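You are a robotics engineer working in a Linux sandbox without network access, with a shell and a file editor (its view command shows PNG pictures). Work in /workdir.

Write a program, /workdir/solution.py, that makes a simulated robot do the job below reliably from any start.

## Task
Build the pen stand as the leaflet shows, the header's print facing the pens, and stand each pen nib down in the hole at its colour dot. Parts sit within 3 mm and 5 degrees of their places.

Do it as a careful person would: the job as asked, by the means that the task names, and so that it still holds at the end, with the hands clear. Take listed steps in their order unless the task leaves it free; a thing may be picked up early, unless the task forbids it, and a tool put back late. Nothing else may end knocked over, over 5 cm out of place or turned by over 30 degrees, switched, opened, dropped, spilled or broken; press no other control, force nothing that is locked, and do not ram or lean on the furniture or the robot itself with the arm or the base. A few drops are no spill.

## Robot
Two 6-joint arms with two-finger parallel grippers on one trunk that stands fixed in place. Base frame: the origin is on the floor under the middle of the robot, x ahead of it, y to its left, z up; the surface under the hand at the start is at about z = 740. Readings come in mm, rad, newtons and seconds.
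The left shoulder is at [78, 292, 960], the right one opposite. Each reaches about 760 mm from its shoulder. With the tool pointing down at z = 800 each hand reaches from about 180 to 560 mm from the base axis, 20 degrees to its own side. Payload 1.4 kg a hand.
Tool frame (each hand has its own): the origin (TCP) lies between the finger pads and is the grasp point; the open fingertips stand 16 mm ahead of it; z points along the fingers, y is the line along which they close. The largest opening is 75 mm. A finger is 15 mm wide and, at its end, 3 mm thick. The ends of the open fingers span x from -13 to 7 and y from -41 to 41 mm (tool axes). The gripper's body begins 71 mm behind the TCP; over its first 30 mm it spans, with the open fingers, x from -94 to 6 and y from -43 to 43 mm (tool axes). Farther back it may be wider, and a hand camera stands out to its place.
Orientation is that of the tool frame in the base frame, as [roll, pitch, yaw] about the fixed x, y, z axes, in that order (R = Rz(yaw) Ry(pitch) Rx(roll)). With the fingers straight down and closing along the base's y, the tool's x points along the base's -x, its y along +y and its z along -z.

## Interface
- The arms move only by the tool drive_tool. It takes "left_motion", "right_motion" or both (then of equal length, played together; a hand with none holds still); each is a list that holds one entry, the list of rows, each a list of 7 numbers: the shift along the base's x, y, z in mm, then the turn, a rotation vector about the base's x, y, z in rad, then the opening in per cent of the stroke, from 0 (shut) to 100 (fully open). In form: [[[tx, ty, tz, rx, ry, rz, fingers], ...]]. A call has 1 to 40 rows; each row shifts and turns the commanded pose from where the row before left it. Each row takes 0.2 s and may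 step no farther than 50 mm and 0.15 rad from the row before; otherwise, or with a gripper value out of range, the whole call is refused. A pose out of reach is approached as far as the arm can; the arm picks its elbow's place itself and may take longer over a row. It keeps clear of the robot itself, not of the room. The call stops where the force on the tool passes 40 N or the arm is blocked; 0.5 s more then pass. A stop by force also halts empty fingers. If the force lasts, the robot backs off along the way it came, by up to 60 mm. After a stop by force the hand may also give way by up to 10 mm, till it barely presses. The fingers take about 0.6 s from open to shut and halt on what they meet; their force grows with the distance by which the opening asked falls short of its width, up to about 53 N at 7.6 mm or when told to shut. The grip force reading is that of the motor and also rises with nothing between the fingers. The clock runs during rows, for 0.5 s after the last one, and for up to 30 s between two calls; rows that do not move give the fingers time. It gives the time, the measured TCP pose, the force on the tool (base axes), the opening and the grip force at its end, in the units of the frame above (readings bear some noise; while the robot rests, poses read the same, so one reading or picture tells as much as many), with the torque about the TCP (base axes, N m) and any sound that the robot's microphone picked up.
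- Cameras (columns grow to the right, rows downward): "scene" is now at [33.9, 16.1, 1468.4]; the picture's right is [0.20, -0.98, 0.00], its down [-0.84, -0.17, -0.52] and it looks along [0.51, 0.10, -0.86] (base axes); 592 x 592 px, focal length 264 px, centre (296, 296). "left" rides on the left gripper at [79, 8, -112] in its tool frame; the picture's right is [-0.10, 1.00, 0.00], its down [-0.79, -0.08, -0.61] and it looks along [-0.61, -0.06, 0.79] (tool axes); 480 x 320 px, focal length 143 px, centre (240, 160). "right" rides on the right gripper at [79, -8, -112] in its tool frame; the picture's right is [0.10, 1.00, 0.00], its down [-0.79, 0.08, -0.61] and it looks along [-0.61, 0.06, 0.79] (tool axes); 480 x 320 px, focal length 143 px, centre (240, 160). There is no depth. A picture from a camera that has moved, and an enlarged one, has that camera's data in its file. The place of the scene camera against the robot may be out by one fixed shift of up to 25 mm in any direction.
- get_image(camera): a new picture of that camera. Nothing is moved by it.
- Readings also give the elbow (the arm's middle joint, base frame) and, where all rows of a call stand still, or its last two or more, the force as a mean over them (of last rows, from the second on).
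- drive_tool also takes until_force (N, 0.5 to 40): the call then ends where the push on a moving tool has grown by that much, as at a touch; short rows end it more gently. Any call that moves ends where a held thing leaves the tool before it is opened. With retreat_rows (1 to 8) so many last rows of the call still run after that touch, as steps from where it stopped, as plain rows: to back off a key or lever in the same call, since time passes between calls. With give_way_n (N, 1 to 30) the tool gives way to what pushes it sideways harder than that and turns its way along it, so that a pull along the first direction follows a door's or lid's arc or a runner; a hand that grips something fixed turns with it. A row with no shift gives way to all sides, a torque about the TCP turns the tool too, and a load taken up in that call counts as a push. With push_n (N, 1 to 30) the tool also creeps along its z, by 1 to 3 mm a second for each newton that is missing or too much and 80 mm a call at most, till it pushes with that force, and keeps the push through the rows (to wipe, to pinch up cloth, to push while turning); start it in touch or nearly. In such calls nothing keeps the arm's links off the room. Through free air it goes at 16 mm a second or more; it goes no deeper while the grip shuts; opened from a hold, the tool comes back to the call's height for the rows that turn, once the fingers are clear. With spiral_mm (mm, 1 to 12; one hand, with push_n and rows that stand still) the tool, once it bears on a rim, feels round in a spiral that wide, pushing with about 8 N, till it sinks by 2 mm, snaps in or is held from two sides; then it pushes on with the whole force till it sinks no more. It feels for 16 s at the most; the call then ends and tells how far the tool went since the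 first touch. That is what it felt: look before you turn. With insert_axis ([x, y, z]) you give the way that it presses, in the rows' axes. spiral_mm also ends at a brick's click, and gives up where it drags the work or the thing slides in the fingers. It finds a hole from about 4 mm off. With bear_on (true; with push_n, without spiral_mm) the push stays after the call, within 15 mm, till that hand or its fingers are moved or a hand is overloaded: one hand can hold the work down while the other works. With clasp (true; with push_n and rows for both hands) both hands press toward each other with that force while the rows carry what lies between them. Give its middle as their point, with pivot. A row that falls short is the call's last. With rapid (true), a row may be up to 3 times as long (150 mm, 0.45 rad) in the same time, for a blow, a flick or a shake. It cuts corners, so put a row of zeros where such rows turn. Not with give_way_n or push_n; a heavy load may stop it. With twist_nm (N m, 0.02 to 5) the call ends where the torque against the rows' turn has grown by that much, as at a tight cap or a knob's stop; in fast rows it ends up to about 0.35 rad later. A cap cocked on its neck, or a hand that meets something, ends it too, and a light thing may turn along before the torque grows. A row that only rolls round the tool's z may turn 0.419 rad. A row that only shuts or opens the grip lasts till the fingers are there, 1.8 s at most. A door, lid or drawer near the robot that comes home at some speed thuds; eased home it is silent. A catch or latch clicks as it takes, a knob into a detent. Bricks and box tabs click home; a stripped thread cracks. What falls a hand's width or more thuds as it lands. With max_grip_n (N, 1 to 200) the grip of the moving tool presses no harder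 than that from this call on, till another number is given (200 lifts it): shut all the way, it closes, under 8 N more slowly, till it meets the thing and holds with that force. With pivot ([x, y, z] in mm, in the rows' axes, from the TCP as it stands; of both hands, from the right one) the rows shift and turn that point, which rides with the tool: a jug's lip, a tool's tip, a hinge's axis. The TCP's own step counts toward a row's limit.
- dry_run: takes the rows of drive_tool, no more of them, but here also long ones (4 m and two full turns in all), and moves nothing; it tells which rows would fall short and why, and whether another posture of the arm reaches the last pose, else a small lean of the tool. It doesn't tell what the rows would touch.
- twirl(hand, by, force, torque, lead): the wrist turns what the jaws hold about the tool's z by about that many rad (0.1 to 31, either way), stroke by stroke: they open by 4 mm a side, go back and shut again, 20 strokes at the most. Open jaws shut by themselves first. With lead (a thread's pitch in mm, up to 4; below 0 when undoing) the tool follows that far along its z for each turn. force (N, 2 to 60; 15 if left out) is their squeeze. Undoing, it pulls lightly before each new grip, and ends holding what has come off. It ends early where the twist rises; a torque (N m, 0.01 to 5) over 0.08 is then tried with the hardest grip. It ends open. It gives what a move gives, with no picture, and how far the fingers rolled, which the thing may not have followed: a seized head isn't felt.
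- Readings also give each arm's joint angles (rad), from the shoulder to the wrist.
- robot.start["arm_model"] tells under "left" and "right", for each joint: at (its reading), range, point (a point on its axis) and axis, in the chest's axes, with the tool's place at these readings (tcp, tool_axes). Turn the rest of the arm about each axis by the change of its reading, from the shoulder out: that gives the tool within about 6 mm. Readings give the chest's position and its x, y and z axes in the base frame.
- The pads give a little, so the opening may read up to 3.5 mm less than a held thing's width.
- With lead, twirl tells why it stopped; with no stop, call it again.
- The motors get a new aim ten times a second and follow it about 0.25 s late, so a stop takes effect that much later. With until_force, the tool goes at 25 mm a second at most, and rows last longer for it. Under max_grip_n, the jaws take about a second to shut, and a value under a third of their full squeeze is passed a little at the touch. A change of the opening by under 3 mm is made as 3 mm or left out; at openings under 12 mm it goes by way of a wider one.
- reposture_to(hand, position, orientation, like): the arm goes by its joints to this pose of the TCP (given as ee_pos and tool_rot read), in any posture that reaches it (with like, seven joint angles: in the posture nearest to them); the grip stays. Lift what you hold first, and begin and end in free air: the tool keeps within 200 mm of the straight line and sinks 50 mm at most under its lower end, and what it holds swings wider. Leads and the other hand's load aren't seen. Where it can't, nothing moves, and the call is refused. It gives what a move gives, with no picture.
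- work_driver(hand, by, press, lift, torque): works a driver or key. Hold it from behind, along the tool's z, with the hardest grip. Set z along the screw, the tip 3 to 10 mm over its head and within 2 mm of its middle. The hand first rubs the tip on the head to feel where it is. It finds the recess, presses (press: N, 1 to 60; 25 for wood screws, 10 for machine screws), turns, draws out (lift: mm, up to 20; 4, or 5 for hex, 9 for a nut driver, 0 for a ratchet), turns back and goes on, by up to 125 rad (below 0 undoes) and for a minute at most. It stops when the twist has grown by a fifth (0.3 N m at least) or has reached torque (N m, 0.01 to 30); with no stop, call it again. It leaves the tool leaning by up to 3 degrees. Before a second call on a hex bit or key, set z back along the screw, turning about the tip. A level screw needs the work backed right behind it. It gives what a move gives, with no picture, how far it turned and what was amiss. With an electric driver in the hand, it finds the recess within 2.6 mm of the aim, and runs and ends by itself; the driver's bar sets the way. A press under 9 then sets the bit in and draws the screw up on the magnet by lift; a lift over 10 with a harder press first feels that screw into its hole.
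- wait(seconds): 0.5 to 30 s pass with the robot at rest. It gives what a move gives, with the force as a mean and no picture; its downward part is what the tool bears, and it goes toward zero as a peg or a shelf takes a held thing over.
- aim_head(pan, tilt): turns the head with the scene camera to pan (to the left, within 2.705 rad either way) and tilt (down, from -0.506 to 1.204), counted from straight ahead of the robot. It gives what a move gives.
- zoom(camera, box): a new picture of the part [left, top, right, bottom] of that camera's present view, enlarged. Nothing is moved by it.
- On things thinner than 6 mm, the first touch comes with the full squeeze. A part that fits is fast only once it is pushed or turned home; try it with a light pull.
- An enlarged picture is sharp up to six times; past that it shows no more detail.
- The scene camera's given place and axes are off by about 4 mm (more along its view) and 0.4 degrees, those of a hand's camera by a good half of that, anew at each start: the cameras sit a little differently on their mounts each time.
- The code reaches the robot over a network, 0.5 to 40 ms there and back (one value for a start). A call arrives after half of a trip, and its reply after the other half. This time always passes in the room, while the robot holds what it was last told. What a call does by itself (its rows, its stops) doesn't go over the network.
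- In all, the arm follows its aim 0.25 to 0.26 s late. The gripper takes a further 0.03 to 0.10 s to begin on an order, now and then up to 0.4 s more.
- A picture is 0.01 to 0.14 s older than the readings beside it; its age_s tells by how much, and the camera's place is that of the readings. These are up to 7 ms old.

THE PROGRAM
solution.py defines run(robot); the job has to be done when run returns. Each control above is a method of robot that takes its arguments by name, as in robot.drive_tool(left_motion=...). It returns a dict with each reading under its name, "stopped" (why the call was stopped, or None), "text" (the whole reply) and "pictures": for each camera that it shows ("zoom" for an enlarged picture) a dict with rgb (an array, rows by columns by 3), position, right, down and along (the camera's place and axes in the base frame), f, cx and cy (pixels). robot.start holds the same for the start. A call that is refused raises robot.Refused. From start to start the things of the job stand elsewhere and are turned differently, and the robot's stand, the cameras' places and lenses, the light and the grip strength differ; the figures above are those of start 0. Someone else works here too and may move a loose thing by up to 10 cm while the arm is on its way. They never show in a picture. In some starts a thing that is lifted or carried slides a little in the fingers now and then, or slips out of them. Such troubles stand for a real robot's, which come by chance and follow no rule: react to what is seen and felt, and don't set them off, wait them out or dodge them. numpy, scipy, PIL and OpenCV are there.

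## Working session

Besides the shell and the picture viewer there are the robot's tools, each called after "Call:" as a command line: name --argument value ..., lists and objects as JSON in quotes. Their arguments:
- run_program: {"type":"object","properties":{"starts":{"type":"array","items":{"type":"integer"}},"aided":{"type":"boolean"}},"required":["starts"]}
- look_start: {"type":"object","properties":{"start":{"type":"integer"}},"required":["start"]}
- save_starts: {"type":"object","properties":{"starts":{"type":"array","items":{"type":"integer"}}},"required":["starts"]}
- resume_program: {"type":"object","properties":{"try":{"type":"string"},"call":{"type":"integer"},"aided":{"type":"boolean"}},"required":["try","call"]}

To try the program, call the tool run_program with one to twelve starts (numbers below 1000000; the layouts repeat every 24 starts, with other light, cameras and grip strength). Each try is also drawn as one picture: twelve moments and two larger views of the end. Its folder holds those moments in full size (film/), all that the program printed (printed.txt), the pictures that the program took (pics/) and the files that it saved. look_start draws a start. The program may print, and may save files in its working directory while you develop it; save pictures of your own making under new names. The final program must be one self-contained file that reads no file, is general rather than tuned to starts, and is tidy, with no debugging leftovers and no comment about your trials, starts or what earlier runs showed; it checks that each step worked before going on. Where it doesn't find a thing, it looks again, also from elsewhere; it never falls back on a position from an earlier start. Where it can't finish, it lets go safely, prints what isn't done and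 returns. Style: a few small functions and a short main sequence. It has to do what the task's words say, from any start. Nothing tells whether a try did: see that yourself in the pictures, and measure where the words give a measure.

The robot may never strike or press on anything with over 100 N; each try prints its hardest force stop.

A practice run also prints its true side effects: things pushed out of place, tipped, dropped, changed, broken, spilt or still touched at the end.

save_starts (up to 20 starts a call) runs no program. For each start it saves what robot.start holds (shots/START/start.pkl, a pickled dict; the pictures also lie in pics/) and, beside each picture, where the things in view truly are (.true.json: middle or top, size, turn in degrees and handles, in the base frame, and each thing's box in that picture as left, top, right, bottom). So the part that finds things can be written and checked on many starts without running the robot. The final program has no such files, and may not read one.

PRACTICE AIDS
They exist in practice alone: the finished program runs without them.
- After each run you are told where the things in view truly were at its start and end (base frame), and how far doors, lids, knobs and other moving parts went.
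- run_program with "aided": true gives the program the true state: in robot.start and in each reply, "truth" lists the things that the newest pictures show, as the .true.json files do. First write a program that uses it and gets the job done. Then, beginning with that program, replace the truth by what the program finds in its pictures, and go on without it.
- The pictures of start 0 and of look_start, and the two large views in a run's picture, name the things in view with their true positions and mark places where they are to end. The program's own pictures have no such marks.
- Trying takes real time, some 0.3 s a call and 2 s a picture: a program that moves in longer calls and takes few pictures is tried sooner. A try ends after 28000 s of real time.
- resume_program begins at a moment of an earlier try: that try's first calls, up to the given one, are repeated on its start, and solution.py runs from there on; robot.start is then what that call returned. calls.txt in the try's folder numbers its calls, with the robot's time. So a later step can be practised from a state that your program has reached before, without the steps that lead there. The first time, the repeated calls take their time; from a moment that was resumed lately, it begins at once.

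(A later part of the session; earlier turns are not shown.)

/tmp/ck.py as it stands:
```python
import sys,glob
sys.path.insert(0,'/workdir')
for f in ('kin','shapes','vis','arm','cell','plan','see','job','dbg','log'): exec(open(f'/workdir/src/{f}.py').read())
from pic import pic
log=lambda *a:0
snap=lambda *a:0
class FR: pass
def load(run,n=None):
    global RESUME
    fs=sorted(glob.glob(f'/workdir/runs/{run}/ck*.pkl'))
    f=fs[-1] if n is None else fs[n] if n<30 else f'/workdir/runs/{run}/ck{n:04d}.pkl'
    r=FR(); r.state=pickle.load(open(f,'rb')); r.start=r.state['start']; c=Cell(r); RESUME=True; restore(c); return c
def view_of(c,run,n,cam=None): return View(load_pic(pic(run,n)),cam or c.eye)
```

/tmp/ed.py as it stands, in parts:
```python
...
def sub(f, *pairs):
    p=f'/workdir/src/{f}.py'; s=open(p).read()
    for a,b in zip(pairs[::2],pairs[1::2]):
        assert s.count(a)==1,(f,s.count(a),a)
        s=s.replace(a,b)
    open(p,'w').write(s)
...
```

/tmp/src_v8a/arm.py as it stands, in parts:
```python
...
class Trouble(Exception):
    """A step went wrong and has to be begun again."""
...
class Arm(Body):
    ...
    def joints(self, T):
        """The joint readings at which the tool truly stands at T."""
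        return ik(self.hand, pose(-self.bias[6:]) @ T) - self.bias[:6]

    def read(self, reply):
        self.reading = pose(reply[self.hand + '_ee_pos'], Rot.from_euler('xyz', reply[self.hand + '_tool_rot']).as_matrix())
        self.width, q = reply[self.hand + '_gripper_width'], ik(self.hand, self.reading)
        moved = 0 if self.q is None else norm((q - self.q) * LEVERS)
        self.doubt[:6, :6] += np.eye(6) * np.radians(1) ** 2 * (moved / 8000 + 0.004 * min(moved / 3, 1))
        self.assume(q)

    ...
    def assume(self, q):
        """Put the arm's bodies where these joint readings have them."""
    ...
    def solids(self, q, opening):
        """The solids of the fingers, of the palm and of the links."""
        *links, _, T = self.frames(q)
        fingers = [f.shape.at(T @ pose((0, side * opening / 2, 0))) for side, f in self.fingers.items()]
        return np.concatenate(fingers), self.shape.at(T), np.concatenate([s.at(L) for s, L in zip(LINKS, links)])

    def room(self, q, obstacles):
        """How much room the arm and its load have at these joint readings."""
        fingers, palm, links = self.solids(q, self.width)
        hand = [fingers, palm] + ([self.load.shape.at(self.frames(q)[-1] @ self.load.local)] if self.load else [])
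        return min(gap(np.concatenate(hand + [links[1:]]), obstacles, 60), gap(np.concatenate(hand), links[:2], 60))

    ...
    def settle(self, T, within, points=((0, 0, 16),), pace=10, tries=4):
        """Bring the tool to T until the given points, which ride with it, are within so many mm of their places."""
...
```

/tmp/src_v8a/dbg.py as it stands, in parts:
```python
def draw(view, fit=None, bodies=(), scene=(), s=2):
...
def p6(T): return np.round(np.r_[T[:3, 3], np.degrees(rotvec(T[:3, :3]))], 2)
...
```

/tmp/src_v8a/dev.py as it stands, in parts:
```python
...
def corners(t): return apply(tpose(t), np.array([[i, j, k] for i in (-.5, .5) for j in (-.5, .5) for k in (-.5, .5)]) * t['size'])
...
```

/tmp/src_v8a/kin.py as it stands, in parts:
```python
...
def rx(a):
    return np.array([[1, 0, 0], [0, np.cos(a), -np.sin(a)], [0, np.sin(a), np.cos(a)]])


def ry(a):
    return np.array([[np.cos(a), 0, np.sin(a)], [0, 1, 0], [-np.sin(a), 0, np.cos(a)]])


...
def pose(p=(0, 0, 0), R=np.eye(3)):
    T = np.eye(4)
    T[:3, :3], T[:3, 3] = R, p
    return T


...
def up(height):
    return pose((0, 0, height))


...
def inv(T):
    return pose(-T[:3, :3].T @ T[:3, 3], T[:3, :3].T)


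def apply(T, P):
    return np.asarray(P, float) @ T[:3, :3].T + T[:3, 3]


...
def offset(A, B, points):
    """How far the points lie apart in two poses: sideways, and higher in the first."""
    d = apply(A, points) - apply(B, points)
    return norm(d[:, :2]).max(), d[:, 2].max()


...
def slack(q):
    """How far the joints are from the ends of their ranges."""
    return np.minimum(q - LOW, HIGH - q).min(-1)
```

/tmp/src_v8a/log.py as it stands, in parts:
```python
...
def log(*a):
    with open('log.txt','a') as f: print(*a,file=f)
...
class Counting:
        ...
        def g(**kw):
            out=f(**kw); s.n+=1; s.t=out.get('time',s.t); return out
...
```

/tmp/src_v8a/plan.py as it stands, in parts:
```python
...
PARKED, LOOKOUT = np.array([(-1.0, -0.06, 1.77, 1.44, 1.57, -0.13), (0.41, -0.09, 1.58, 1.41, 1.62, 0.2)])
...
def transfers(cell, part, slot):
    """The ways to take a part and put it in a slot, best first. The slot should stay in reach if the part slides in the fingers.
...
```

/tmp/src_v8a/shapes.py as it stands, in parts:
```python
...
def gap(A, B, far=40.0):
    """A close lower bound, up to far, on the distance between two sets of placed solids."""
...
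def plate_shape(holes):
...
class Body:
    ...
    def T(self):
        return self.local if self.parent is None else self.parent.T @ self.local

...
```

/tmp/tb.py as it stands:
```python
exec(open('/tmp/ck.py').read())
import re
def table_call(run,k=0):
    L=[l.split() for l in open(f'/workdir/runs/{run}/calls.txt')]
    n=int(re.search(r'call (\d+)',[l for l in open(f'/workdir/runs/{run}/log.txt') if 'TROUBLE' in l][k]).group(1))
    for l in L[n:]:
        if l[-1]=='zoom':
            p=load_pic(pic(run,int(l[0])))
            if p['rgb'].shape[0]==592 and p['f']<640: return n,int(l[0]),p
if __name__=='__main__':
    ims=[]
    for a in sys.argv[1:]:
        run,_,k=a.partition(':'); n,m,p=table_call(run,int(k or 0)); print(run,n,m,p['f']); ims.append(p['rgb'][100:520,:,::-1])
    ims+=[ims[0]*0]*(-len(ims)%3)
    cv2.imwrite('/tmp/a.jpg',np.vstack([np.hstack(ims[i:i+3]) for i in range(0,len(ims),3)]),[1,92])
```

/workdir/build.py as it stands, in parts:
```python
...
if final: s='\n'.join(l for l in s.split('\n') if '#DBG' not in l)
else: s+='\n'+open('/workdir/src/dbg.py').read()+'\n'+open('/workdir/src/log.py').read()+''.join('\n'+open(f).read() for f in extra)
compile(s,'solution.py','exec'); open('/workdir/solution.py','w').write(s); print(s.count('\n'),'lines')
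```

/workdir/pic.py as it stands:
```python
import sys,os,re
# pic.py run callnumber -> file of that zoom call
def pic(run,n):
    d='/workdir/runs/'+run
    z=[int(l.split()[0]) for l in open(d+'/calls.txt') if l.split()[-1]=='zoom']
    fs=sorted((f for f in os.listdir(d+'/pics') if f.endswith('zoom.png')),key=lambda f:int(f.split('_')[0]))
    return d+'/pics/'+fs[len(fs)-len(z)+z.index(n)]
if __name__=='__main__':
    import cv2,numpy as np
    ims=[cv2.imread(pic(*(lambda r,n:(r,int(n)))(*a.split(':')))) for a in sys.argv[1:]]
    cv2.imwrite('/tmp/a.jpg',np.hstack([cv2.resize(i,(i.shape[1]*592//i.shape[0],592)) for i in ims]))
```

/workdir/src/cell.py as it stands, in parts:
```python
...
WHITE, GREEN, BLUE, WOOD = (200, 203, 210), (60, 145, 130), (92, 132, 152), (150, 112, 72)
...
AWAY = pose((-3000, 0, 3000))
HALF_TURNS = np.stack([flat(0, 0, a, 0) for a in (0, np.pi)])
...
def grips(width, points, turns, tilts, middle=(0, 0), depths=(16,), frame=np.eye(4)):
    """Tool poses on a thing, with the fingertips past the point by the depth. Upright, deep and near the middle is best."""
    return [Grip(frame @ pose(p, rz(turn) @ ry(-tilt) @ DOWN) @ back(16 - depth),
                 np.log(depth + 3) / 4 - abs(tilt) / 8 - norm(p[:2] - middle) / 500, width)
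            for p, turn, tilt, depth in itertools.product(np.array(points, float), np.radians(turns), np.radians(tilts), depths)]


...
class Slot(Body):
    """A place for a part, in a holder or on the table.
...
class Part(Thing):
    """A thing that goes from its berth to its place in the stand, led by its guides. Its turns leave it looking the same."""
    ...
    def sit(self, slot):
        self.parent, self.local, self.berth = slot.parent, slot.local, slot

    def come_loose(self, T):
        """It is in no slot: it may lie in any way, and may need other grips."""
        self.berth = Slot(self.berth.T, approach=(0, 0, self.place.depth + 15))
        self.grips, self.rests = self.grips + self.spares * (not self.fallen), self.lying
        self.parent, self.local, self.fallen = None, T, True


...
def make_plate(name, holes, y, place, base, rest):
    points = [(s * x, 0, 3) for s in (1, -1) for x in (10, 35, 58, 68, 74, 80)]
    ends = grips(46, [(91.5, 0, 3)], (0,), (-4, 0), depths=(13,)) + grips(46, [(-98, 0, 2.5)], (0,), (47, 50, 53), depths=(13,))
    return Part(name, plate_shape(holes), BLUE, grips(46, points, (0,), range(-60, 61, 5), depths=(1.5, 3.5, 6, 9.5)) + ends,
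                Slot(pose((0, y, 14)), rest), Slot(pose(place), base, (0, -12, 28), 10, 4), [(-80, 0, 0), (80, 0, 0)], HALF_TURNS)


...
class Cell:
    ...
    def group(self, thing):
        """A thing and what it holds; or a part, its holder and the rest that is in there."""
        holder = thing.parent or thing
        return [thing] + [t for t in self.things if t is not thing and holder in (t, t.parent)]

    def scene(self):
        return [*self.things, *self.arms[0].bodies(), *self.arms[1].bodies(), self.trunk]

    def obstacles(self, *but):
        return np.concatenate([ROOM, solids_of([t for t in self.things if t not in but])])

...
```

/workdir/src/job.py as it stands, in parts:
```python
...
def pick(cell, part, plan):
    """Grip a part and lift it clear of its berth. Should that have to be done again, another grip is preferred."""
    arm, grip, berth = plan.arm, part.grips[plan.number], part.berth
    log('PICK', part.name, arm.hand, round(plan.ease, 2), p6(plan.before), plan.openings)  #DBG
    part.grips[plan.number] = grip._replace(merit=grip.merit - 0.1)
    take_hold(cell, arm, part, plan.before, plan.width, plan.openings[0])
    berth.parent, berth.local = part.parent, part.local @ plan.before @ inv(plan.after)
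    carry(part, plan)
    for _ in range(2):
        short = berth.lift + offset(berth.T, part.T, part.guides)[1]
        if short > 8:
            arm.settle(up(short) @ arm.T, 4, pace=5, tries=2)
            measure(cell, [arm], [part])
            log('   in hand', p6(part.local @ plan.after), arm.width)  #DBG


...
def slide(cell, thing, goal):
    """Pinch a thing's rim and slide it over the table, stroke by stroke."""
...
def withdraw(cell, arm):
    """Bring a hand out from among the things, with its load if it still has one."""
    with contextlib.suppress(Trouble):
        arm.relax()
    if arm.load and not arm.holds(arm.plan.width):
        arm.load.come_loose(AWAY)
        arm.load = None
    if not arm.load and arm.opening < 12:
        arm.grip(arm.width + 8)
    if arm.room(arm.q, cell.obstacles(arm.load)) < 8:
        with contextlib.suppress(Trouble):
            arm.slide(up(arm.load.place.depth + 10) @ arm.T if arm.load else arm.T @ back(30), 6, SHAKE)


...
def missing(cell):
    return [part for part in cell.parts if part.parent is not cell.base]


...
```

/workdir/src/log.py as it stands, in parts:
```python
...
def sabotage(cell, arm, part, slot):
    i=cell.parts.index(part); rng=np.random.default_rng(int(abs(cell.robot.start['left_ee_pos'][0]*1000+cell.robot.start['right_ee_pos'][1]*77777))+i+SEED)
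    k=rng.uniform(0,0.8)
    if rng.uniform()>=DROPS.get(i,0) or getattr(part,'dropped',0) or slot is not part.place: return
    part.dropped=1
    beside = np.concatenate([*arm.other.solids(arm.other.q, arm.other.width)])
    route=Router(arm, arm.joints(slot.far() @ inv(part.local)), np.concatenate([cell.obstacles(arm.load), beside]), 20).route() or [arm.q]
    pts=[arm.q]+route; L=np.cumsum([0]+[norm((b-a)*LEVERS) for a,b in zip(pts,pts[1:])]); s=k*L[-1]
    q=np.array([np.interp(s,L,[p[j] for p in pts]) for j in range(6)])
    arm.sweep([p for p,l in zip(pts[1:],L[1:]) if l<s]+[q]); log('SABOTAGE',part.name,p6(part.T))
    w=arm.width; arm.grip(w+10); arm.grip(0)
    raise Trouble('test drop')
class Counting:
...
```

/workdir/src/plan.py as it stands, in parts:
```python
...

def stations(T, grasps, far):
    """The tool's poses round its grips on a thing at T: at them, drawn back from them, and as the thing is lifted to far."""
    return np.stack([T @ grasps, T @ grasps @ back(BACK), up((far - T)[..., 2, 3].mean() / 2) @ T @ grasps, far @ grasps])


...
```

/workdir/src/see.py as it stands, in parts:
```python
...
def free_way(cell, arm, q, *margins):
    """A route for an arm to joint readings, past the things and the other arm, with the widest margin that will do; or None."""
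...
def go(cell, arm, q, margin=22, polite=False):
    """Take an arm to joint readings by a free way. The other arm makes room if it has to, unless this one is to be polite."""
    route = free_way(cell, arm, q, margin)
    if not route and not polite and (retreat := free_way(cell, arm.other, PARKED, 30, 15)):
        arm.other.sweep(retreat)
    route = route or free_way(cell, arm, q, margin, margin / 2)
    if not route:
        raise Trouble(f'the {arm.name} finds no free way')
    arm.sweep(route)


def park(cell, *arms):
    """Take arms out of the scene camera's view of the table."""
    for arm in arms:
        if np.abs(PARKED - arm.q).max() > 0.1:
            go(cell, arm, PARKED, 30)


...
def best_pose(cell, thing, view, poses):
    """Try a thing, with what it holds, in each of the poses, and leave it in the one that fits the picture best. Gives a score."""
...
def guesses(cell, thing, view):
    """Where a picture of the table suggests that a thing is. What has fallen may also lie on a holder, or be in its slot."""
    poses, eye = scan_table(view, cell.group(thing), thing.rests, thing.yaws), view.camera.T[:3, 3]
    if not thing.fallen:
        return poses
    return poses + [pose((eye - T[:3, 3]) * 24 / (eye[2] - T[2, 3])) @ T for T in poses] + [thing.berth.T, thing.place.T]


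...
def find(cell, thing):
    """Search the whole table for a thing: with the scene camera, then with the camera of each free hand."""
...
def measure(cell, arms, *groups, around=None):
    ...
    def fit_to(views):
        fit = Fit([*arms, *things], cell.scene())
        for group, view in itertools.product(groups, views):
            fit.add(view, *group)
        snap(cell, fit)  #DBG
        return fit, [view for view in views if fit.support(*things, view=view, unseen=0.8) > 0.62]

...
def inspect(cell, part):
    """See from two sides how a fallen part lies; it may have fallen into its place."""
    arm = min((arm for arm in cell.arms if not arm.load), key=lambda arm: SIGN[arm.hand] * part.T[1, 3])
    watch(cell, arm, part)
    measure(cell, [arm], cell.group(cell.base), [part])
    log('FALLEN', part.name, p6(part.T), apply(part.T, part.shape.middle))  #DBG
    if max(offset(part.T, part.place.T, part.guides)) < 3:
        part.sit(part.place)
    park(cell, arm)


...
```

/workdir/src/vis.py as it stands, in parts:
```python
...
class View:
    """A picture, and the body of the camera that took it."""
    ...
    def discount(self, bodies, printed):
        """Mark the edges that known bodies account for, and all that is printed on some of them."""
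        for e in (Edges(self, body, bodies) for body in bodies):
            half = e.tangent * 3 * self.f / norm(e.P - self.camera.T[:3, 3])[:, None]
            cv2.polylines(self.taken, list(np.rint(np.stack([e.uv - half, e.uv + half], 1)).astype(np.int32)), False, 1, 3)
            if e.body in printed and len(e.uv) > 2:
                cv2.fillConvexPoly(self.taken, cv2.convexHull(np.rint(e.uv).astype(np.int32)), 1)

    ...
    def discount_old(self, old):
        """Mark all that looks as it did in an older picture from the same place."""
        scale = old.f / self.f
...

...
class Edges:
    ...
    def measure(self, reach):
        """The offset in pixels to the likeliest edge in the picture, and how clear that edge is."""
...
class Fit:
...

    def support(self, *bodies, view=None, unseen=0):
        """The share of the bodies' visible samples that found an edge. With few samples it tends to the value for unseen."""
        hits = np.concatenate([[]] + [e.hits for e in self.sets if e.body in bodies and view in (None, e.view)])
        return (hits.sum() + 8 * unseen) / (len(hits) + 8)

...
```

```bash
cd /workdir && cat > /tmp/t31.py <<'E'
__name__='x'
exec(open('/tmp/tb.py').read())
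import os,time
half=int(sys.argv[1]); cases=[]
for d in sorted(glob.glob('/workdir/runs/0[23]*_*')):
    run=os.path.basename(d)
    if run[:3]<'028' or not os.path.exists(d+'/log.txt'): continue
    L=open(d+'/log.txt').read().split('\n'); T=[i for i,l in enumerate(L) if 'TROUBLE' in l]
    for k,i in enumerate(T):
        if 'test drop' in L[i] or 'left the tool' in L[i]:
            ref=next((l for l in L[i+1:(T[k+1] if k+1<len(T) else None)] if 'FALLEN' in l),'')
            old=next((l for l in L[i+1:] if l.startswith('find')),'')
            cases.append((run,k,ref,old))
ims=[]
for run,k,ref,old in cases[half::2]:
    try:
        n,m,p=table_call(run,k)
        ck=max(int(f[-8:-4]) for f in glob.glob(f'/workdir/runs/{run}/ck*.pkl') if int(f[-8:-4])<n)
        c=load(run,ck)
    except Exception as e: print(run,k,'skip'); continue
    part=missing(c)[0]
    for a in c.arms: a.assume(PARKED); a.load=None
    part.come_loose(AWAY)
    v=View(p,c.eye)
    v.discount([t for t in c.things if t not in c.group(part)],(c.leaflet,c.header)); v.discount_old(c.backdrop)
    s=best_pose(c,part,v,guesses(c,part,v))
    print(run,k,part.name,round(s,2),apply(part.T,part.shape.middle).round(),'| ref',ref[ref.rfind('['):],'| old',old[old.find('[['):][:16],flush=True)
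    im=cv2.resize(draw(v,None,[part],c.scene()),None,fx=.33,fy=.33,interpolation=cv2.INTER_AREA)[80:330]
    cv2.putText(im,f'{run}:{k} {s:.2f}',(3,12),0,.45,(0,255,255),1); ims.append(im)
ims+=[ims[0]*0]*(-len(ims)%5)
cv2.imwrite(f'/tmp/a{half}.jpg',np.vstack([np.hstack(ims[i:i+5]) for i in range(0,len(ims),5)]),[1,90])
E
export OMP_NUM_THREADS=1 OPENBLAS_NUM_THREADS=1; (python3 /tmp/t31.py 0 > /tmp/o0.txt 2>&1 & python3 /tmp/t31.py 1 > /tmp/o1.txt 2>&1; wait); sort /tmp/o0.txt /tmp/o1.txt
```

```text
028_start0 0 right side panel 0.83 [302. 291. 760.] | ref [303.69 292.84 756.24] | old [[102.29, 0.8], 
028_start1 0 left side panel 0.61 [468. 287. 768.] | ref  | old [[3.98, 0.36], [
028_start10 0 right side panel 0.84 [297. 149. 760.] | ref  | old [[96.86, 0.79], 
028_start10 1 left side panel 0.84 [297. 149. 760.] | ref [297.84 150.04 756.27] | old [[96.86, 0.79], 
028_start11 0 right side panel 0.92 [225. 209. 743.] | ref [225.43 209.2  742.5 ] | old [[101.64, 0.92],
028_start2 0 right side panel 0.0 [407.  11. 742.] | ref [330.6  561.25 743.88] | old [[16.86, 0.36], 
028_start3 0 left side panel 0.69 [395. 138. 766.] | ref [395.45 138.37 765.45] | old [[51.5, 0.7], [3
028_start4 0 left side panel 0.85 [355. 259. 764.] | ref [356.2  259.19 762.76] | old [[111.23, 0.79],
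028_start5 0 right side panel 0.86 [448. 115. 770.] | ref [461.87 102.08 723.64] | old [[63.63, 0.66], 
028_start6 1 right side panel 0.88 [268. 299. 757.] | ref [267.17 298.15 760.63] | old [[140.59, 0.84],
028_start6 2 left side panel 0.9 [275. 258. 750.] | ref [278.61 261.5  742.1 ] | old [[138.17, 0.86],
028_start7 0 left side panel 0.79 [396. 144. 742.] | ref [387.1  140.78 758.59] | old [[85.57, 0.76], 
028_start8 0 left side panel 0.78 [452. 323. 773.] | ref [455.87 332.99 767.41] | old [[23.98, 0.73], 
028_start9 0 right side panel 0.54 [ 347. -243.  741.] | ref  | old [[12.09, 0.46], 
031_start12 0 left side panel 0.67 [418.  42. 763.] | ref [418.54  43.35 760.68] | old [[27.67, 0.55], 
031_start13 1 right side panel 0.76 [427.  90. 772.] | ref [430.02  90.27 766.64] | old [[59.46, 0.65], 
031_start13 2 left side panel 0.66 [364.  55. 766.] | ref [461.55 274.42 745.25] | old [[26.12, 0.46], 
031_start14 0 left side panel 0.84 [300. 221. 762.] | ref [296.91 218.72 768.5 ] | old [[119.86, 0.78],
031_start15 0 right side panel 0.57 [371. 120. 746.] | ref [348.46  97.72 773.  ] | old [[-3.89, 0.22], 
031_start15 1 left side panel 0.78 [539. 233. 769.] | ref [542.14 234.51 764.51] | old [[77.94, 0.78], 
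031_start16 0 left side panel 0.9 [315. 137. 761.] | ref [315.93 137.63 759.42] | old [[126.36, 0.88],
031_start18 1 left side panel 0.74 [525. 152. 774.] | ref [536.02 156.52 761.18] | old [[93.84, 0.85], 
031_start19 1 skip
031_start19 2 skip
031_start20 0 right side panel 0.91 [446. 251. 742.] | ref [446.31 251.3  741.61] | old [[132.89, 0.88],
031_start20 1 skip
031_start21 0 left side panel 0.67 [467. 134. 764.] | ref [467.13 134.4  762.93] | old [[35.75, 0.58], 
031_start22 0 left side panel 0.84 [406. 178. 747.] | ref [399.75 174.82 758.76] | old [[85.43, 0.81], 
031_start23 0 skip
032_start10 1 step block 0.9 [291. -33. 767.] | ref [292.11 -33.56 763.05] | old [[132.85, 0.88],
032_start10 2 front plate 0.82 [ 371. -272.  738.] | ref [ 361.71 -265.41  756.7 ] | old [[102.77, 0.82],
032_start10 3 back plate 0.81 [ 286. -284.  742.] | ref [ 280.91 -278.98  757.15] | old [[101.22, 0.76],
032_start11 0 step block 0.84 [522.  82. 766.] | ref [525.53  83.33 760.24] | old [[112.76, 0.84],
032_start11 1 pen 0.71 [ 349. -110.  743.] | ref [ 341.79 -111.27  758.28] | old [[71.35, 0.63], 
032_start13 0 step block 0.28 [419. 231. 787.] | ref  | old [[21.38, 0.28], 
032_start15 0 step block 0.9 [353.  77. 763.] | ref [353.15  77.5  762.77] | old [[125.5, 0.87], 
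032_start15 1 step block 0.79 [330. 132. 767.] | ref [332.65 132.98 761.01] | old [[95.69, 0.78], 
032_start15 5 front plate 0.85 [407. -15. 749.] | ref [405.1  -14.54 752.84] | old [[132.71, 0.85],
032_start15 6 pen 0.65 [ 502. -230.  823.] | ref  | old [[28.4, 0.3], [2
032_start17 1 back plate 0.66 [281. 528. 745.] | ref [ 154.73 -261.98  746.67] | old [[23.05, 0.39], 
032_start2 0 step block 0.86 [446. 206. 760.] | ref [443.5  204.85 763.18] | old [[131.06, 0.86],
032_start2 1 pen 0.84 [ 446. -502.  746.] | ref [ 444.53 -491.47  747.13] | old [[98.72, 0.84], 
032_start3 0 back plate 0.72 [ 404. -152.  755.] | ref [ 410.45 -154.11  743.14] | old [[118.59, 0.72],
032_start3 1 pen 0.76 [ 520. -325.  822.] | ref  | old [[52.43, 0.67], 
032_start4 0 step block 0.82 [311.  52. 761.] | ref [310.38  51.56 761.16] | old [[96.43, 0.8], [
032_start4 1 back plate 0.76 [ 316. -233.  744.] | ref [ 310.63 -229.37  756.37] | old [[92.04, 0.71], 
032_start5 0 step block 0.76 [297. 167. 763.] | ref [296.9  167.   763.72] | old [[116.8, 0.76], 
032_start5 1 pen 0.31 [493. 249. 772.] | ref  | old [[20.12, 0.31], 
032_start6 1 step block 0.93 [474. 304. 763.] | ref [473.97 304.09 763.06] | old [[140.5, 0.93], 
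032_start6 2 pen 0.66 [ 379. -165.  758.] | ref [ 395.98 -178.21  733.33] | old [[52.25, 0.65], 
032_start7 0 step block 0.91 [255. 122. 766.] | ref  | old [[136.36, 0.9], 
032_start7 1 step block 0.91 [255. 122. 766.] | ref [255.62 122.69 763.61] | old [[136.36, 0.9], 
032_start9 0 step block 0.53 [452.  97. 776.] | ref [179.54 269.65 784.71] | old [[13.87, 0.24], 
```

View /tmp/a0.jpg

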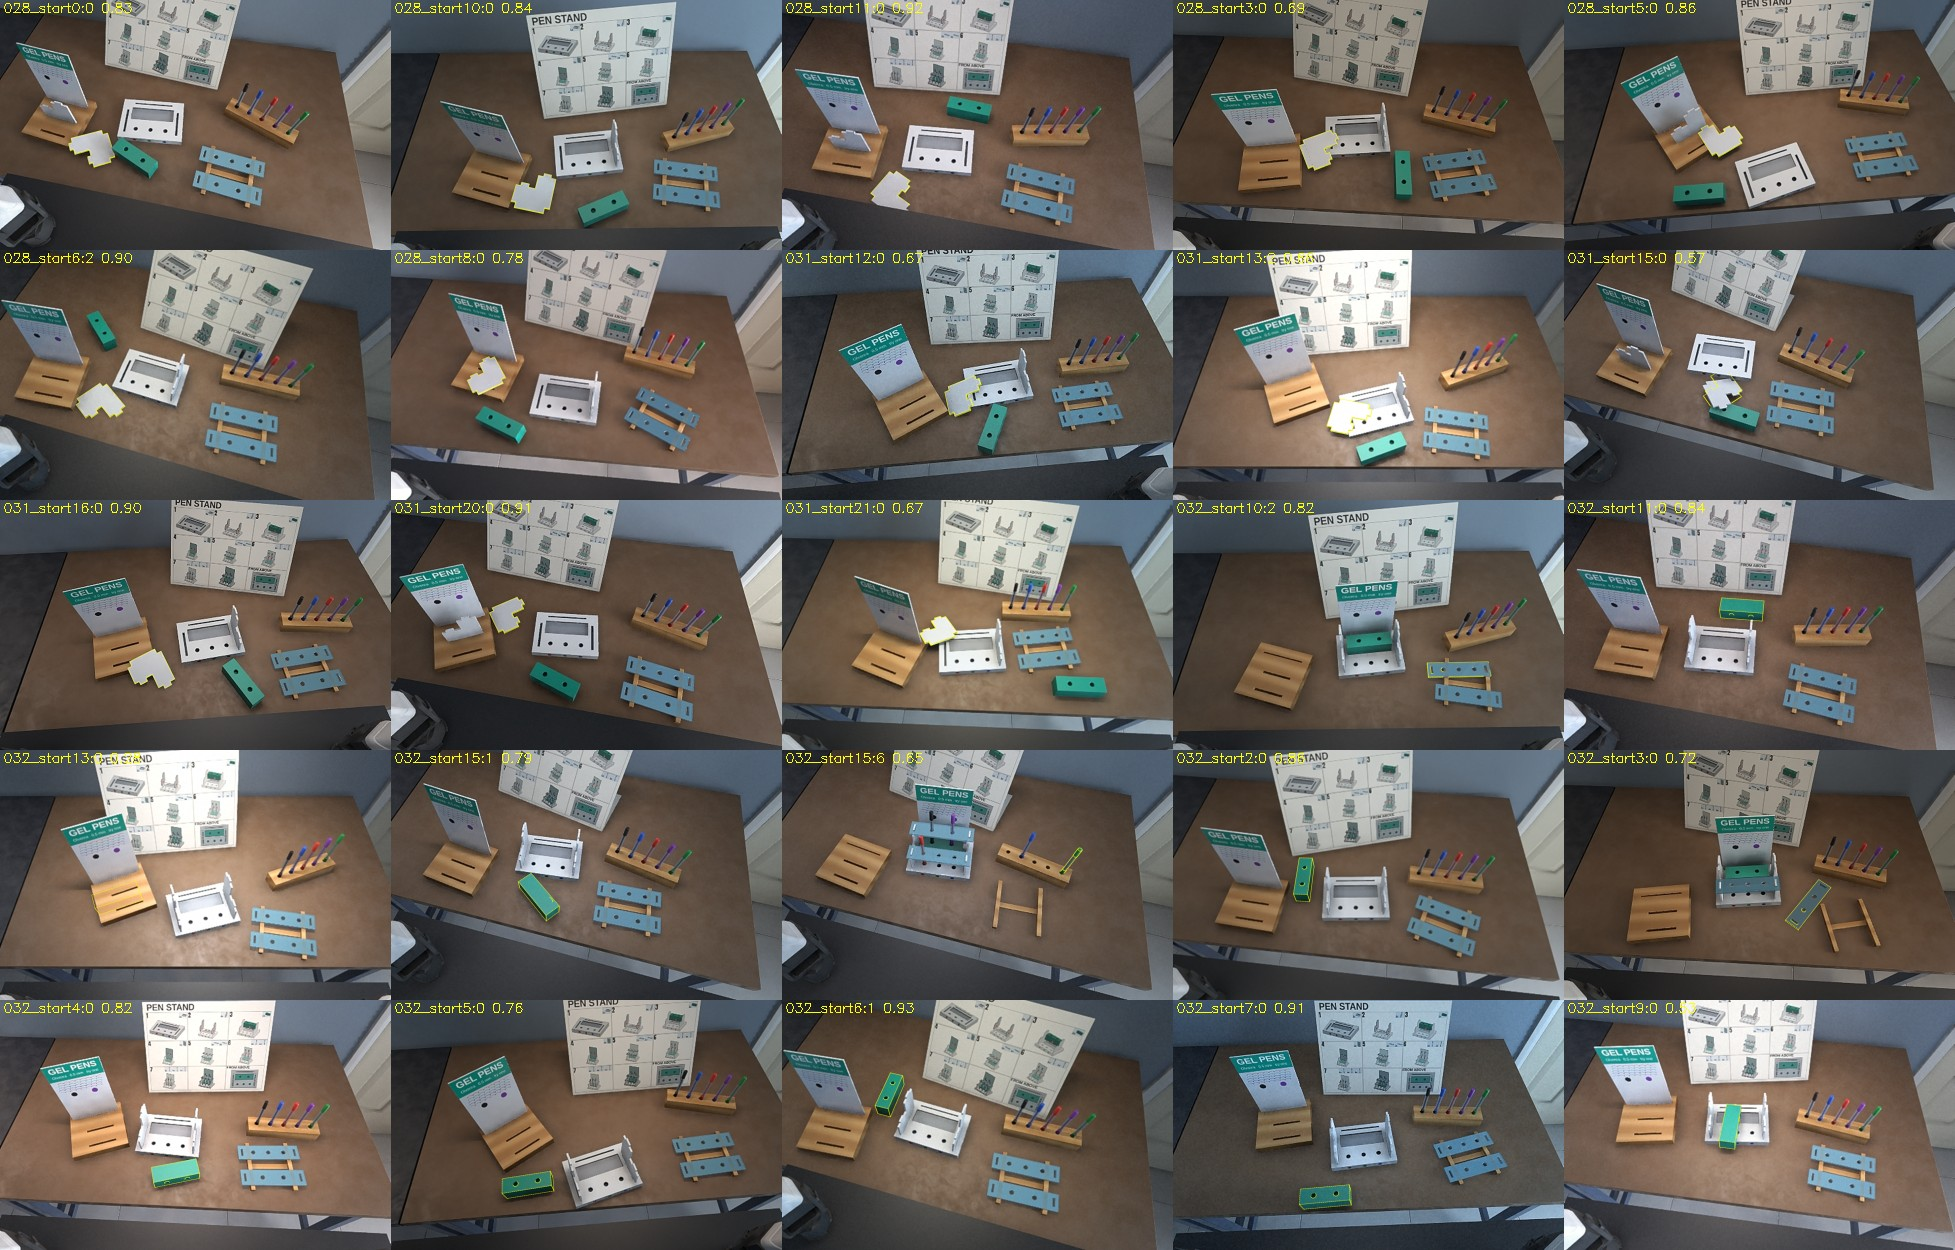

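View /tmp/a1.jpg

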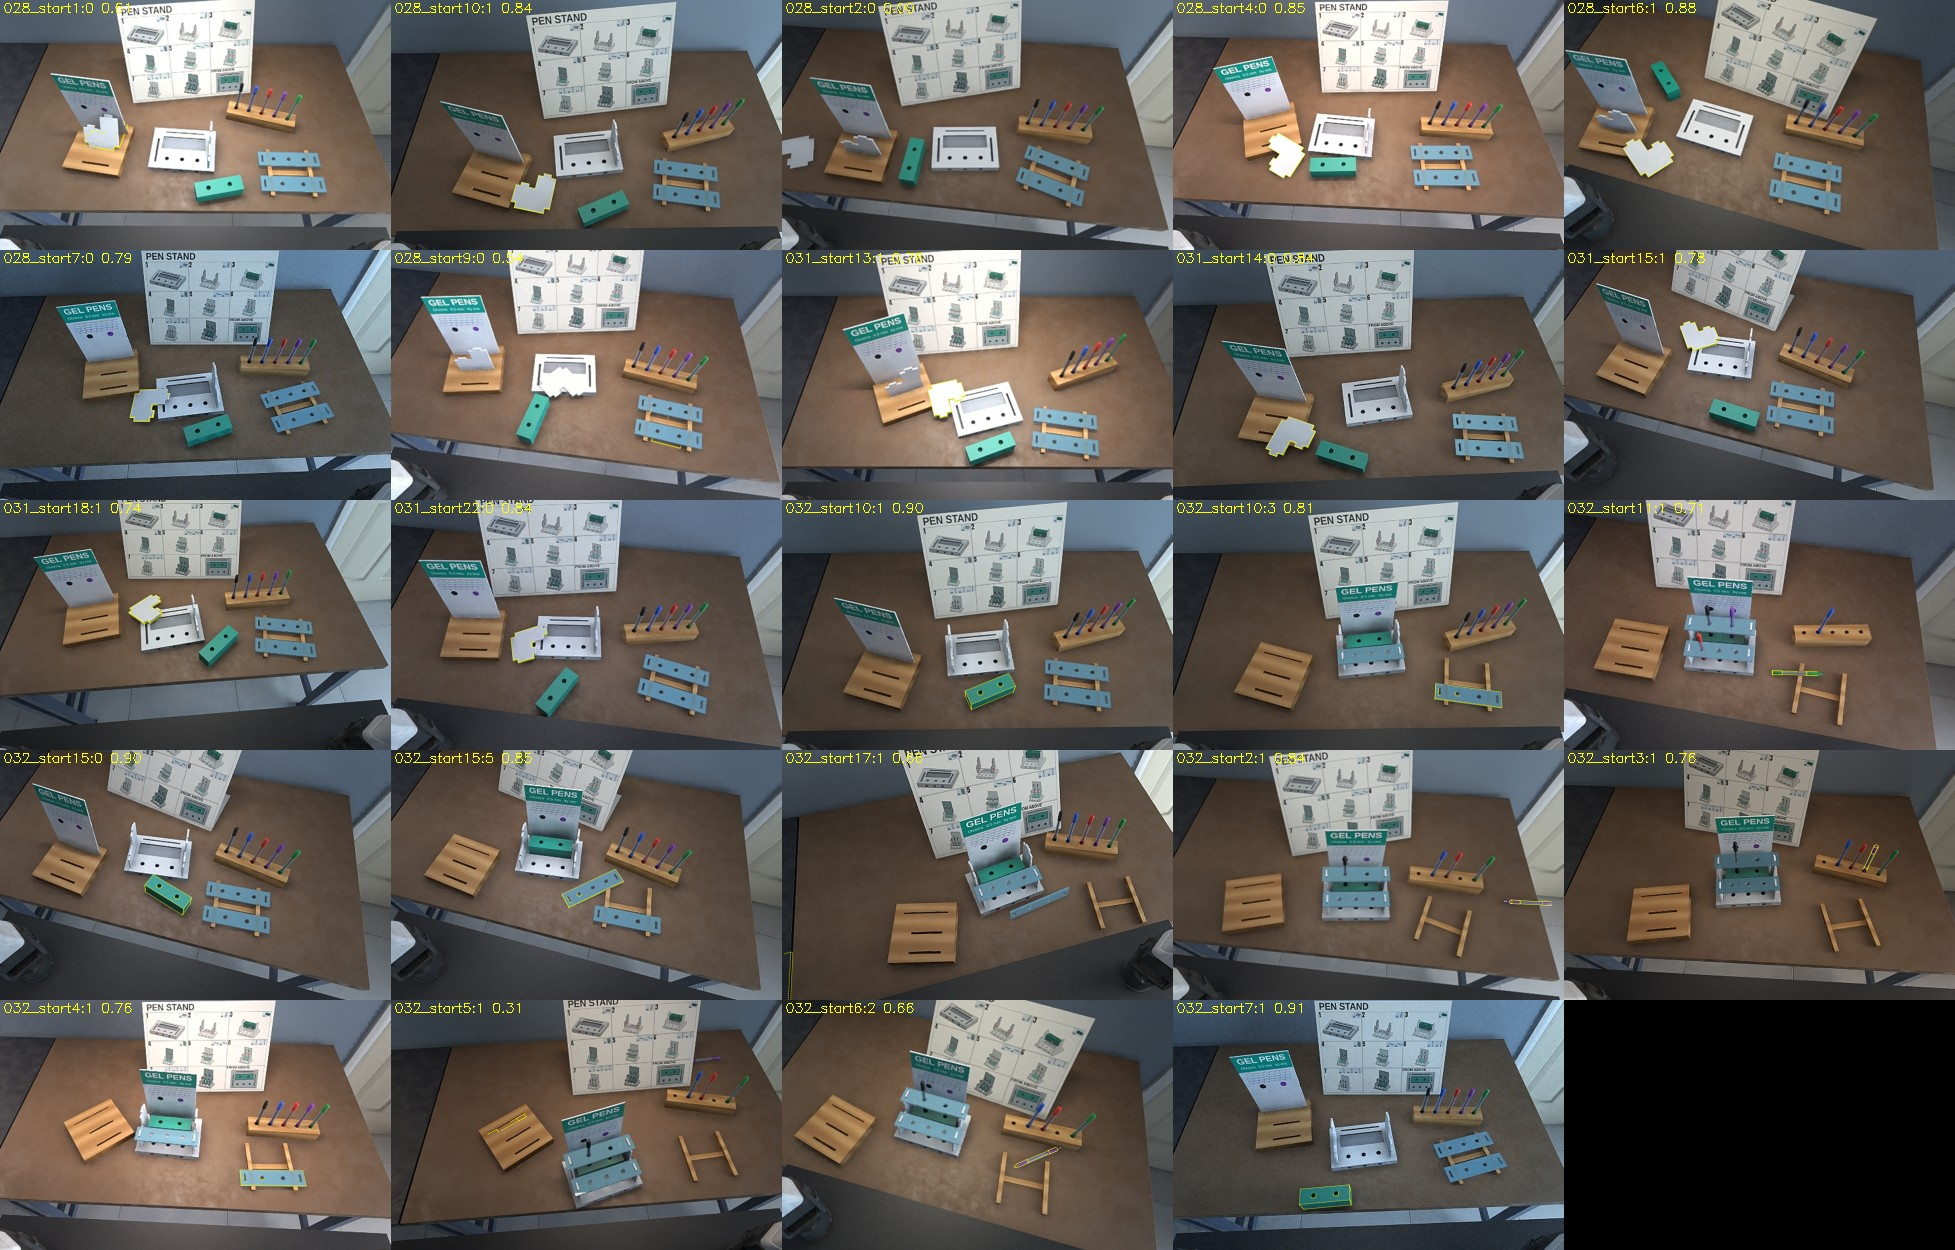

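```bash
cd /workdir && for f in runs/0{28,29,30,31,32}_*/log.txt; do grep -B1 "^FALLEN" $f | grep -v "^--" | paste - - | awk -v f=$(basename $(dirname $f)) '{for(i=1;i<=NF;i++) if($i=="all") {s=$(i-1)" "$(i+1)}; print f, s, $(NF-2),$(NF-1),$NF}' | awk '!seen[$1 int(substr($4,2)/10)]++'; done | cut -c1-90 | column -c 200
```

```text
bash: column: command not found
```

```bash
cd /workdir && python3 - <<'E'
import glob,os
out=[]
for f in sorted(glob.glob('runs/0[23]*_*/log.txt')):
    run=f.split('/')[1]
    if run[:3]<'028': continue
    L=open(f).read().split('\n'); last=None
    for i,l in enumerate(L):
        if l.startswith('FALLEN'):
            w=L[i-1].split(); k=w.index('all'); pos=[float(x) for x in l[l.rfind('[')+1:-1].split()]
            key=(l.split('[')[0])
            if last and last[0]==key and abs(last[1][0]-pos[0])+abs(last[1][1]-pos[1])<25: continue
            last=(key,pos); out.append(f"{run[1:3]}_{run[9:]} {w[k-1]} {[round(p) for p in pos]}")
for i in range(0,len(out),3): print(' | '.join(out[i:i+3]))
E
```

```text
28_0 rights:95/98 [304, 293, 756] | 28_1 leftsi:71/52 [704, -86, 749] | 28_10 leftsi:84/84 [298, 150, 756]
28_11 rights:96/86 [225, 209, 742] | 28_2 rights:91/92 [331, 561, 744] | 28_3 leftsi:95/96 [395, 138, 765]
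28_4 leftsi:87/98 [356, 259, 763] | 28_5 rights:64/45 [462, 102, 724] | 28_6 rights:91/91 [267, 298, 761]
28_6 leftsi:93/92 [279, 262, 742] | 28_7 leftsi:95/89 [387, 141, 759] | 28_8 leftsi:66/37 [456, 333, 767]
28_9 rights:32/34 [325, -564, 765] | 28_9 rights:64 [164, 179, 745] | 29_10 leftsi:93/83 [298, 150, 756]
30_10 leftsi:92/84 [298, 150, 756] | 31_12 leftsi:93/94 [419, 43, 761] | 31_13 rights:80/87 [430, 90, 767]
31_13 leftsi:84/62 [462, 274, 745] | 31_14 leftsi:92/92 [297, 219, 768] | 31_15 rights:90/96 [348, 98, 773]
31_15 leftsi:87/90 [542, 235, 765] | 31_16 leftsi:98/93 [316, 138, 759] | 31_18 leftsi:96/88 [536, 157, 761]
31_20 rights:96/98 [446, 251, 742] | 31_21 leftsi:89/93 [467, 134, 763] | 31_22 leftsi:94/95 [400, 175, 759]
32_10 stepbl:96/97 [292, -34, 763] | 32_10 frontp:93/80 [362, -265, 757] | 32_10 backpl:94/98 [281, -279, 757]
32_11 stepbl:98/95 [526, 83, 760] | 32_11 pen:77/77 [342, -111, 758] | 32_13 stepbl:82/32 [184, -183, 781]
32_15 stepbl:96/91 [353, 78, 763] | 32_15 stepbl:94/93 [333, 133, 761] | 32_15 frontp:80/91 [405, -15, 753]
32_15 pen:84/13 [564, -261, 793] | 32_17 backpl:80/44 [155, -262, 747] | 32_17 backpl:76/55 [353, -112, 772]
32_2 stepbl:95/89 [444, 205, 763] | 32_2 pen:87/84 [445, -491, 747] | 32_3 backpl:98/98 [410, -154, 743]
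32_4 stepbl:98/98 [310, 52, 761] | 32_4 backpl:91/84 [311, -229, 756] | 32_5 stepbl:97/96 [297, 167, 764]
32_6 stepbl:95/95 [474, 304, 763] | 32_6 pen:89/48 [396, -178, 733] | 32_7 stepbl:95/93 [256, 123, 764]
32_9 stepbl:93 [180, 270, 785]
```

```bash
cd /workdir && python3 - <<'E'
exec(open('/tmp/ed.py').read())
sub('vis','def support(self, *bodies, view=None, unseen=0):','def support(self, *bodies, camera=None, unseen=0):',
 'view in (None, e.view)]','camera in (None, e.view.camera)]')
sub('see','fit.support(*things, view=view, unseen=0.8)','fit.support(*things, camera=view.camera, unseen=0.8)',
'''    measure(cell, [arm], cell.group(cell.base), [part])
    log('FALLEN', part.name, p6(part.T), apply(part.T, part.shape.middle))  #DBG
    if max(offset(part.T, part.place.T, part.guides)) < 3:
        part.sit(part.place)
    park(cell, arm)
''','''    seen = measure(cell, [arm], cell.group(cell.base), [part]).support(part, camera=arm.camera)
    log('FALLEN', part.name, p6(part.T), apply(part.T, part.shape.middle))  #DBG
    park(cell, arm)
    if seen < 0.45:
        raise Trouble(f'the {part.name} is not where it seemed to be')
    if max(offset(part.T, part.place.T, part.guides)) < 3:
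        part.sit(part.place)
''',
"free_way(cell, arm.other, PARKED, 30, 15)","free_way(cell, arm.other, parking(cell, arm.other), 30, 15)",
'''        if np.abs(PARKED - arm.q).max() > 0.1:
            go(cell, arm, PARKED, 30)
''','''        q = parking(cell, arm)
        if np.abs(q - arm.q).max() > 0.1:
            go(cell, arm, q, 30)
''')
s=open('src/log.py').read().replace('view=v,','camera=v.camera,'); open('src/log.py','w').write(s)
sub('plan','''def stations(T, grasps, far):''','''def parking(cell, arm):
    """Joint readings at which an arm is out of the way. Its wrist turns if its load needs the room."""
    options = [PARKED + (0, 0, 0, -pitch, 0, roll) for pitch in (0, 0.5, 1) for roll in (0, 0.8, -0.8, 1.6, -1.6)]
    return max(options, key=lambda q: min(arm.room(q, cell.obstacles(arm.load)), 40))


def raised(arm, height):
    """The tool's pose at which its load's lowest point is higher by so much. The load swings if the hand doesn't reach otherwise."""
    points = corners(arm.load)
    foot = pose(points[points[:, 2].argmin()], arm.T[:3, :3])
    swings = [foot @ pose(R=ry(angle)) @ inv(foot) for angle in sorted(np.linspace(-0.3, 0.3, 21), key=abs)]
    poses = [up(height + foot[2, 3] - apply(swing, points)[:, 2].min()) @ swing @ arm.T for swing in swings]
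    return max(poses, key=lambda T: min(slack(arm.joints(T)), 0.04))


def stations(T, grasps, far):''')
sub('job','arm.settle(up(short) @ arm.T, 4, pace=5, tries=2)','arm.settle(raised(arm, short), 4, pace=5, tries=2)',
 'arm.slide(up(arm.load.place.depth + 10) @ arm.T if arm.load','arm.slide(raised(arm, arm.load.place.depth + 10) if arm.load')
sub('cell','''    return Part(name, plate_shape(holes), BLUE''','''    on_edge = grips(6, [(x, 0, 23) for x in (0, 30, -30, 60, -60)], (0, 180), range(-60, 61, 15), frame=pose((0, 0, 3), rx(np.pi / 2)))
    return Part(name, plate_shape(holes), BLUE''',
'''[(-80, 0, 0), (80, 0, 0)], HALF_TURNS)''','''[(-80, 0, 0), (80, 0, 0)], HALF_TURNS,
                rests=[rx(0), rx(np.pi / 2)], spares=on_edge)''')
E
cat /tmp/t20.py; echo ------; cat /tmp/t22.py; ls runs/031_start{13,15,16,18,21}/ck* runs/032_start{7,17}/ck* | tr '\n' ' '
```

```text
exec(open('/tmp/ck.py').read())
ims=[]
for run,n in (('028_start0',84),('028_start11',85),('028_start6',250),('028_start10',144),('028_start3',129),('028_start2',-1)):
    c=load(run,n); part=missing(c)[0]; print(run,part.name,p6(part.T),len(part.grips)); t=time.time()
    try:
        T,g,k=plan_handover(c,part); print('  ',p6(T),g.arm.hand,p6(g.after),g.openings,p6(k.after),k.ease)
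        print('   ',g.arm.joints(T@g.after),k.arm.joints(T@k.after))
    except Trouble as e: print(e)
    print(time.time()-t)
------
exec(open('/tmp/ck.py').read())
for run,n in (('028_start2',-1),):
    c=load(run,n); part=missing(c)[0]; print(run,part.name,p6(part.T),p6(part.place.T))
    sp=part.spares[:40]; ob=c.obstacles(part)
    arm=c.arms[0]; qs=arm.joints(stations(part.T,np.stack([g.pose for g in sp]),up(30)@part.T)); sl=slack(qs).min(0)
    for i in range(len(sp)):
        if sl[i]>-.2:
            f,p,l=arm.solids(qs[0,i],62); print('   ',i,round(sl[i],2),round(f[:,:16,2].min(),1),[round(gap(s,ob[1:],30)) for s in (f,p,l[1:])], [round(gap(s,ROOM[1:],30)) for s in (f,p,l[1:])])
runs/031_start13/ck0068.pkl runs/031_start13/ck0099.pkl runs/031_start13/ck0163.pkl runs/031_start13/ck0198.pkl runs/031_start13/ck0210.pkl runs/031_start13/ck0221.pkl runs/031_start13/ck0232.pkl runs/031_start13/ck0243.pkl runs/031_start13/ck0254.pkl runs/031_start15/ck0052.pkl runs/031_start15/ck0094.pkl runs/031_start15/ck0158.pkl runs/031_start15/ck0192.pkl runs/031_start15/ck0205.pkl runs/031_start15/ck0216.pkl runs/031_start15/ck0227.pkl runs/031_start15/ck0238.pkl runs/031_start15/ck0250.pkl runs/031_start16/ck0053.pkl runs/031_start16/ck0096.pkl runs/031_start16/ck0127.pkl runs/031_start16/ck0139.pkl runs/031_start16/ck0150.pkl runs/031_start16/ck0161.pkl runs/031_start16/ck0172.pkl runs/031_start16/ck0183.pkl runs/031_start18/ck0072.pkl runs/031_start18/ck0124.pkl runs/031_start18/ck0156.pkl runs/031_start18/ck0168.pkl runs/031_start18/ck0179.pkl runs/031_start18/ck0190.pkl runs/031_start18/ck0201.pkl runs/031_start18/ck0212.pkl runs/031_start21/ck0092.pkl runs/031_start21/ck0134.pkl runs/031_start21/ck0165.pkl runs/031_start21/ck0177.pkl runs/031_start21/ck0188.pkl runs/031_start21/ck0199.pkl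 runs/031_start21/ck0211.pkl runs/031_start21/ck0222.pkl runs/032_start17/ck0092.pkl runs/032_start17/ck0142.pkl runs/032_start17/ck0184.pkl runs/032_start17/ck0207.pkl runs/032_start17/ck0244.pkl runs/032_start17/ck0288.pkl runs/032_start17/ck0331.pkl runs/032_start17/ck0368.pkl runs/032_start17/ck0379.pkl runs/032_start17/ck0389.pkl runs/032_start17/ck0439.pkl runs/032_start17/ck0449.pkl runs/032_start7/ck0081.pkl runs/032_start7/ck0123.pkl runs/032_start7/ck0169.pkl runs/032_start7/ck0204.pkl runs/032_start7/ck0244.pkl 
```

```bash
cd /workdir && cat > /tmp/t32.py <<'E'
exec(open('/tmp/ck.py').read())
for run,n in (('031_start13',-1),('031_start15',-1),('031_start16',-1),('031_start18',-1),('031_start21',-1)):
    c=load(run,n); part=missing(c)[0]; print(run,part.name,'mid',apply(part.T,part.shape.middle),'normal',part.T[:3,0],'up',part.T[:3,2],len(part.grips)); t=time.time()
    gives=[p for p in transfers(c,part,Slot(up(40)@part.T))]
    print('  gives',len(gives),[(g.arm.hand[0],int(g.number),int(g.width)) for g in gives[:12]])
    ob=c.obstacles(part); G=np.stack([g.pose for g in part.grips])
    for arm in c.arms:
        qs=arm.joints(stations(part.T,G,up(30)@part.T)); sl=slack(qs).min(0); r=[]
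        for i in np.flatnonzero(sl>0.04):
            f,p,l=arm.solids(qs[0,i],part.grips[i].width+10); r.append((int(i),int(part.grips[i].width),round(f[:,:16,2].min()-740),round(gap(f,ob[1:],30)),round(gap(p,ob,30)),round(gap(l[1:],ob,30))))
        print('  ',arm.hand,len(r),sorted(r,key=lambda v:-min(v[2]+3.5,v[3]+1.5,v[4]-7,v[5]-10))[:6])
E
python3 /tmp/t32.py
```

```text
031_start13 left side panel mid [461.84 270.96 745.28] normal [0.03 0.09 1.  ] up [-0.96 -0.28  0.06] 202
  gives 0 []
   left 17 [(137, 52, 0, -21, 30, 30), (145, 52, 0, -21, 20, 14), (133, 52, -1, -22, 22, 29), (141, 52, -1, -22, 5, -1), (153, 52, 0, -21, 4, -15), (149, 52, -1, -22, -11, -30)]
   right 81 [(35, 5, -23, -14, -33, -11), (54, 5, -23, -14, -33, -12), (57, 5, -23, -14, -33, -11), (58, 5, -23, -14, -33, -12), (76, 5, -23, -14, -33, -12), (10, 5, -24, -15, -34, -14)]
031_start15 left side panel mid [541.96 234.43 764.77] normal [ 0.  0. -1.] up [0.82 0.57 0.  ] 202
  gives 0 []
   left 1 [(164, 52, 22, 16, 30, 30)]
   right 0 []
031_start16 left side panel mid [315.9  137.62 759.59] normal [ 0.31  0.08 -0.95] up [-0.85 -0.42 -0.32] 202
  gives 0 []
   left 20 [(151, 52, 8, 30, 30, 30), (159, 52, 8, 30, 22, 30), (164, 52, 8, 30, 24, 29), (155, 52, 3, 30, 24, 30), (163, 52, 3, 30, 25, 30), (167, 52, 8, 30, 13, 30)]
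   right 10 [(151, 52, 8, 30, 30, 30), (159, 52, 8, 30, 22, 30), (167, 52, 8, 30, 18, 30), (155, 52, 3, 30, 24, 30), (163, 52, 3, 30, 24, 30), (171, 52, 3, 30, 10, 30)]
031_start18 left side panel mid [536.09 156.47 761.16] normal [-0.26 -0.02 -0.97] up [ 0.68 -0.71 -0.17] 202
  gives 0 []
   left 0 []
   right 14 [(190, 5, -8, -22, -36, -31), (55, 5, -27, -25, -37, -20), (99, 5, -27, -25, -38, -20), (184, 5, -28, -25, -38, -20), (33, 5, -26, -25, -40, -19), (11, 5, -25, -25, -43, -17)]
031_start21 left side panel mid [467.21 134.43 762.85] normal [0.31 0.03 0.95] up [ 0.82  0.49 -0.29] 202
  gives 0 []
   left 0 []
   right 0 []
```

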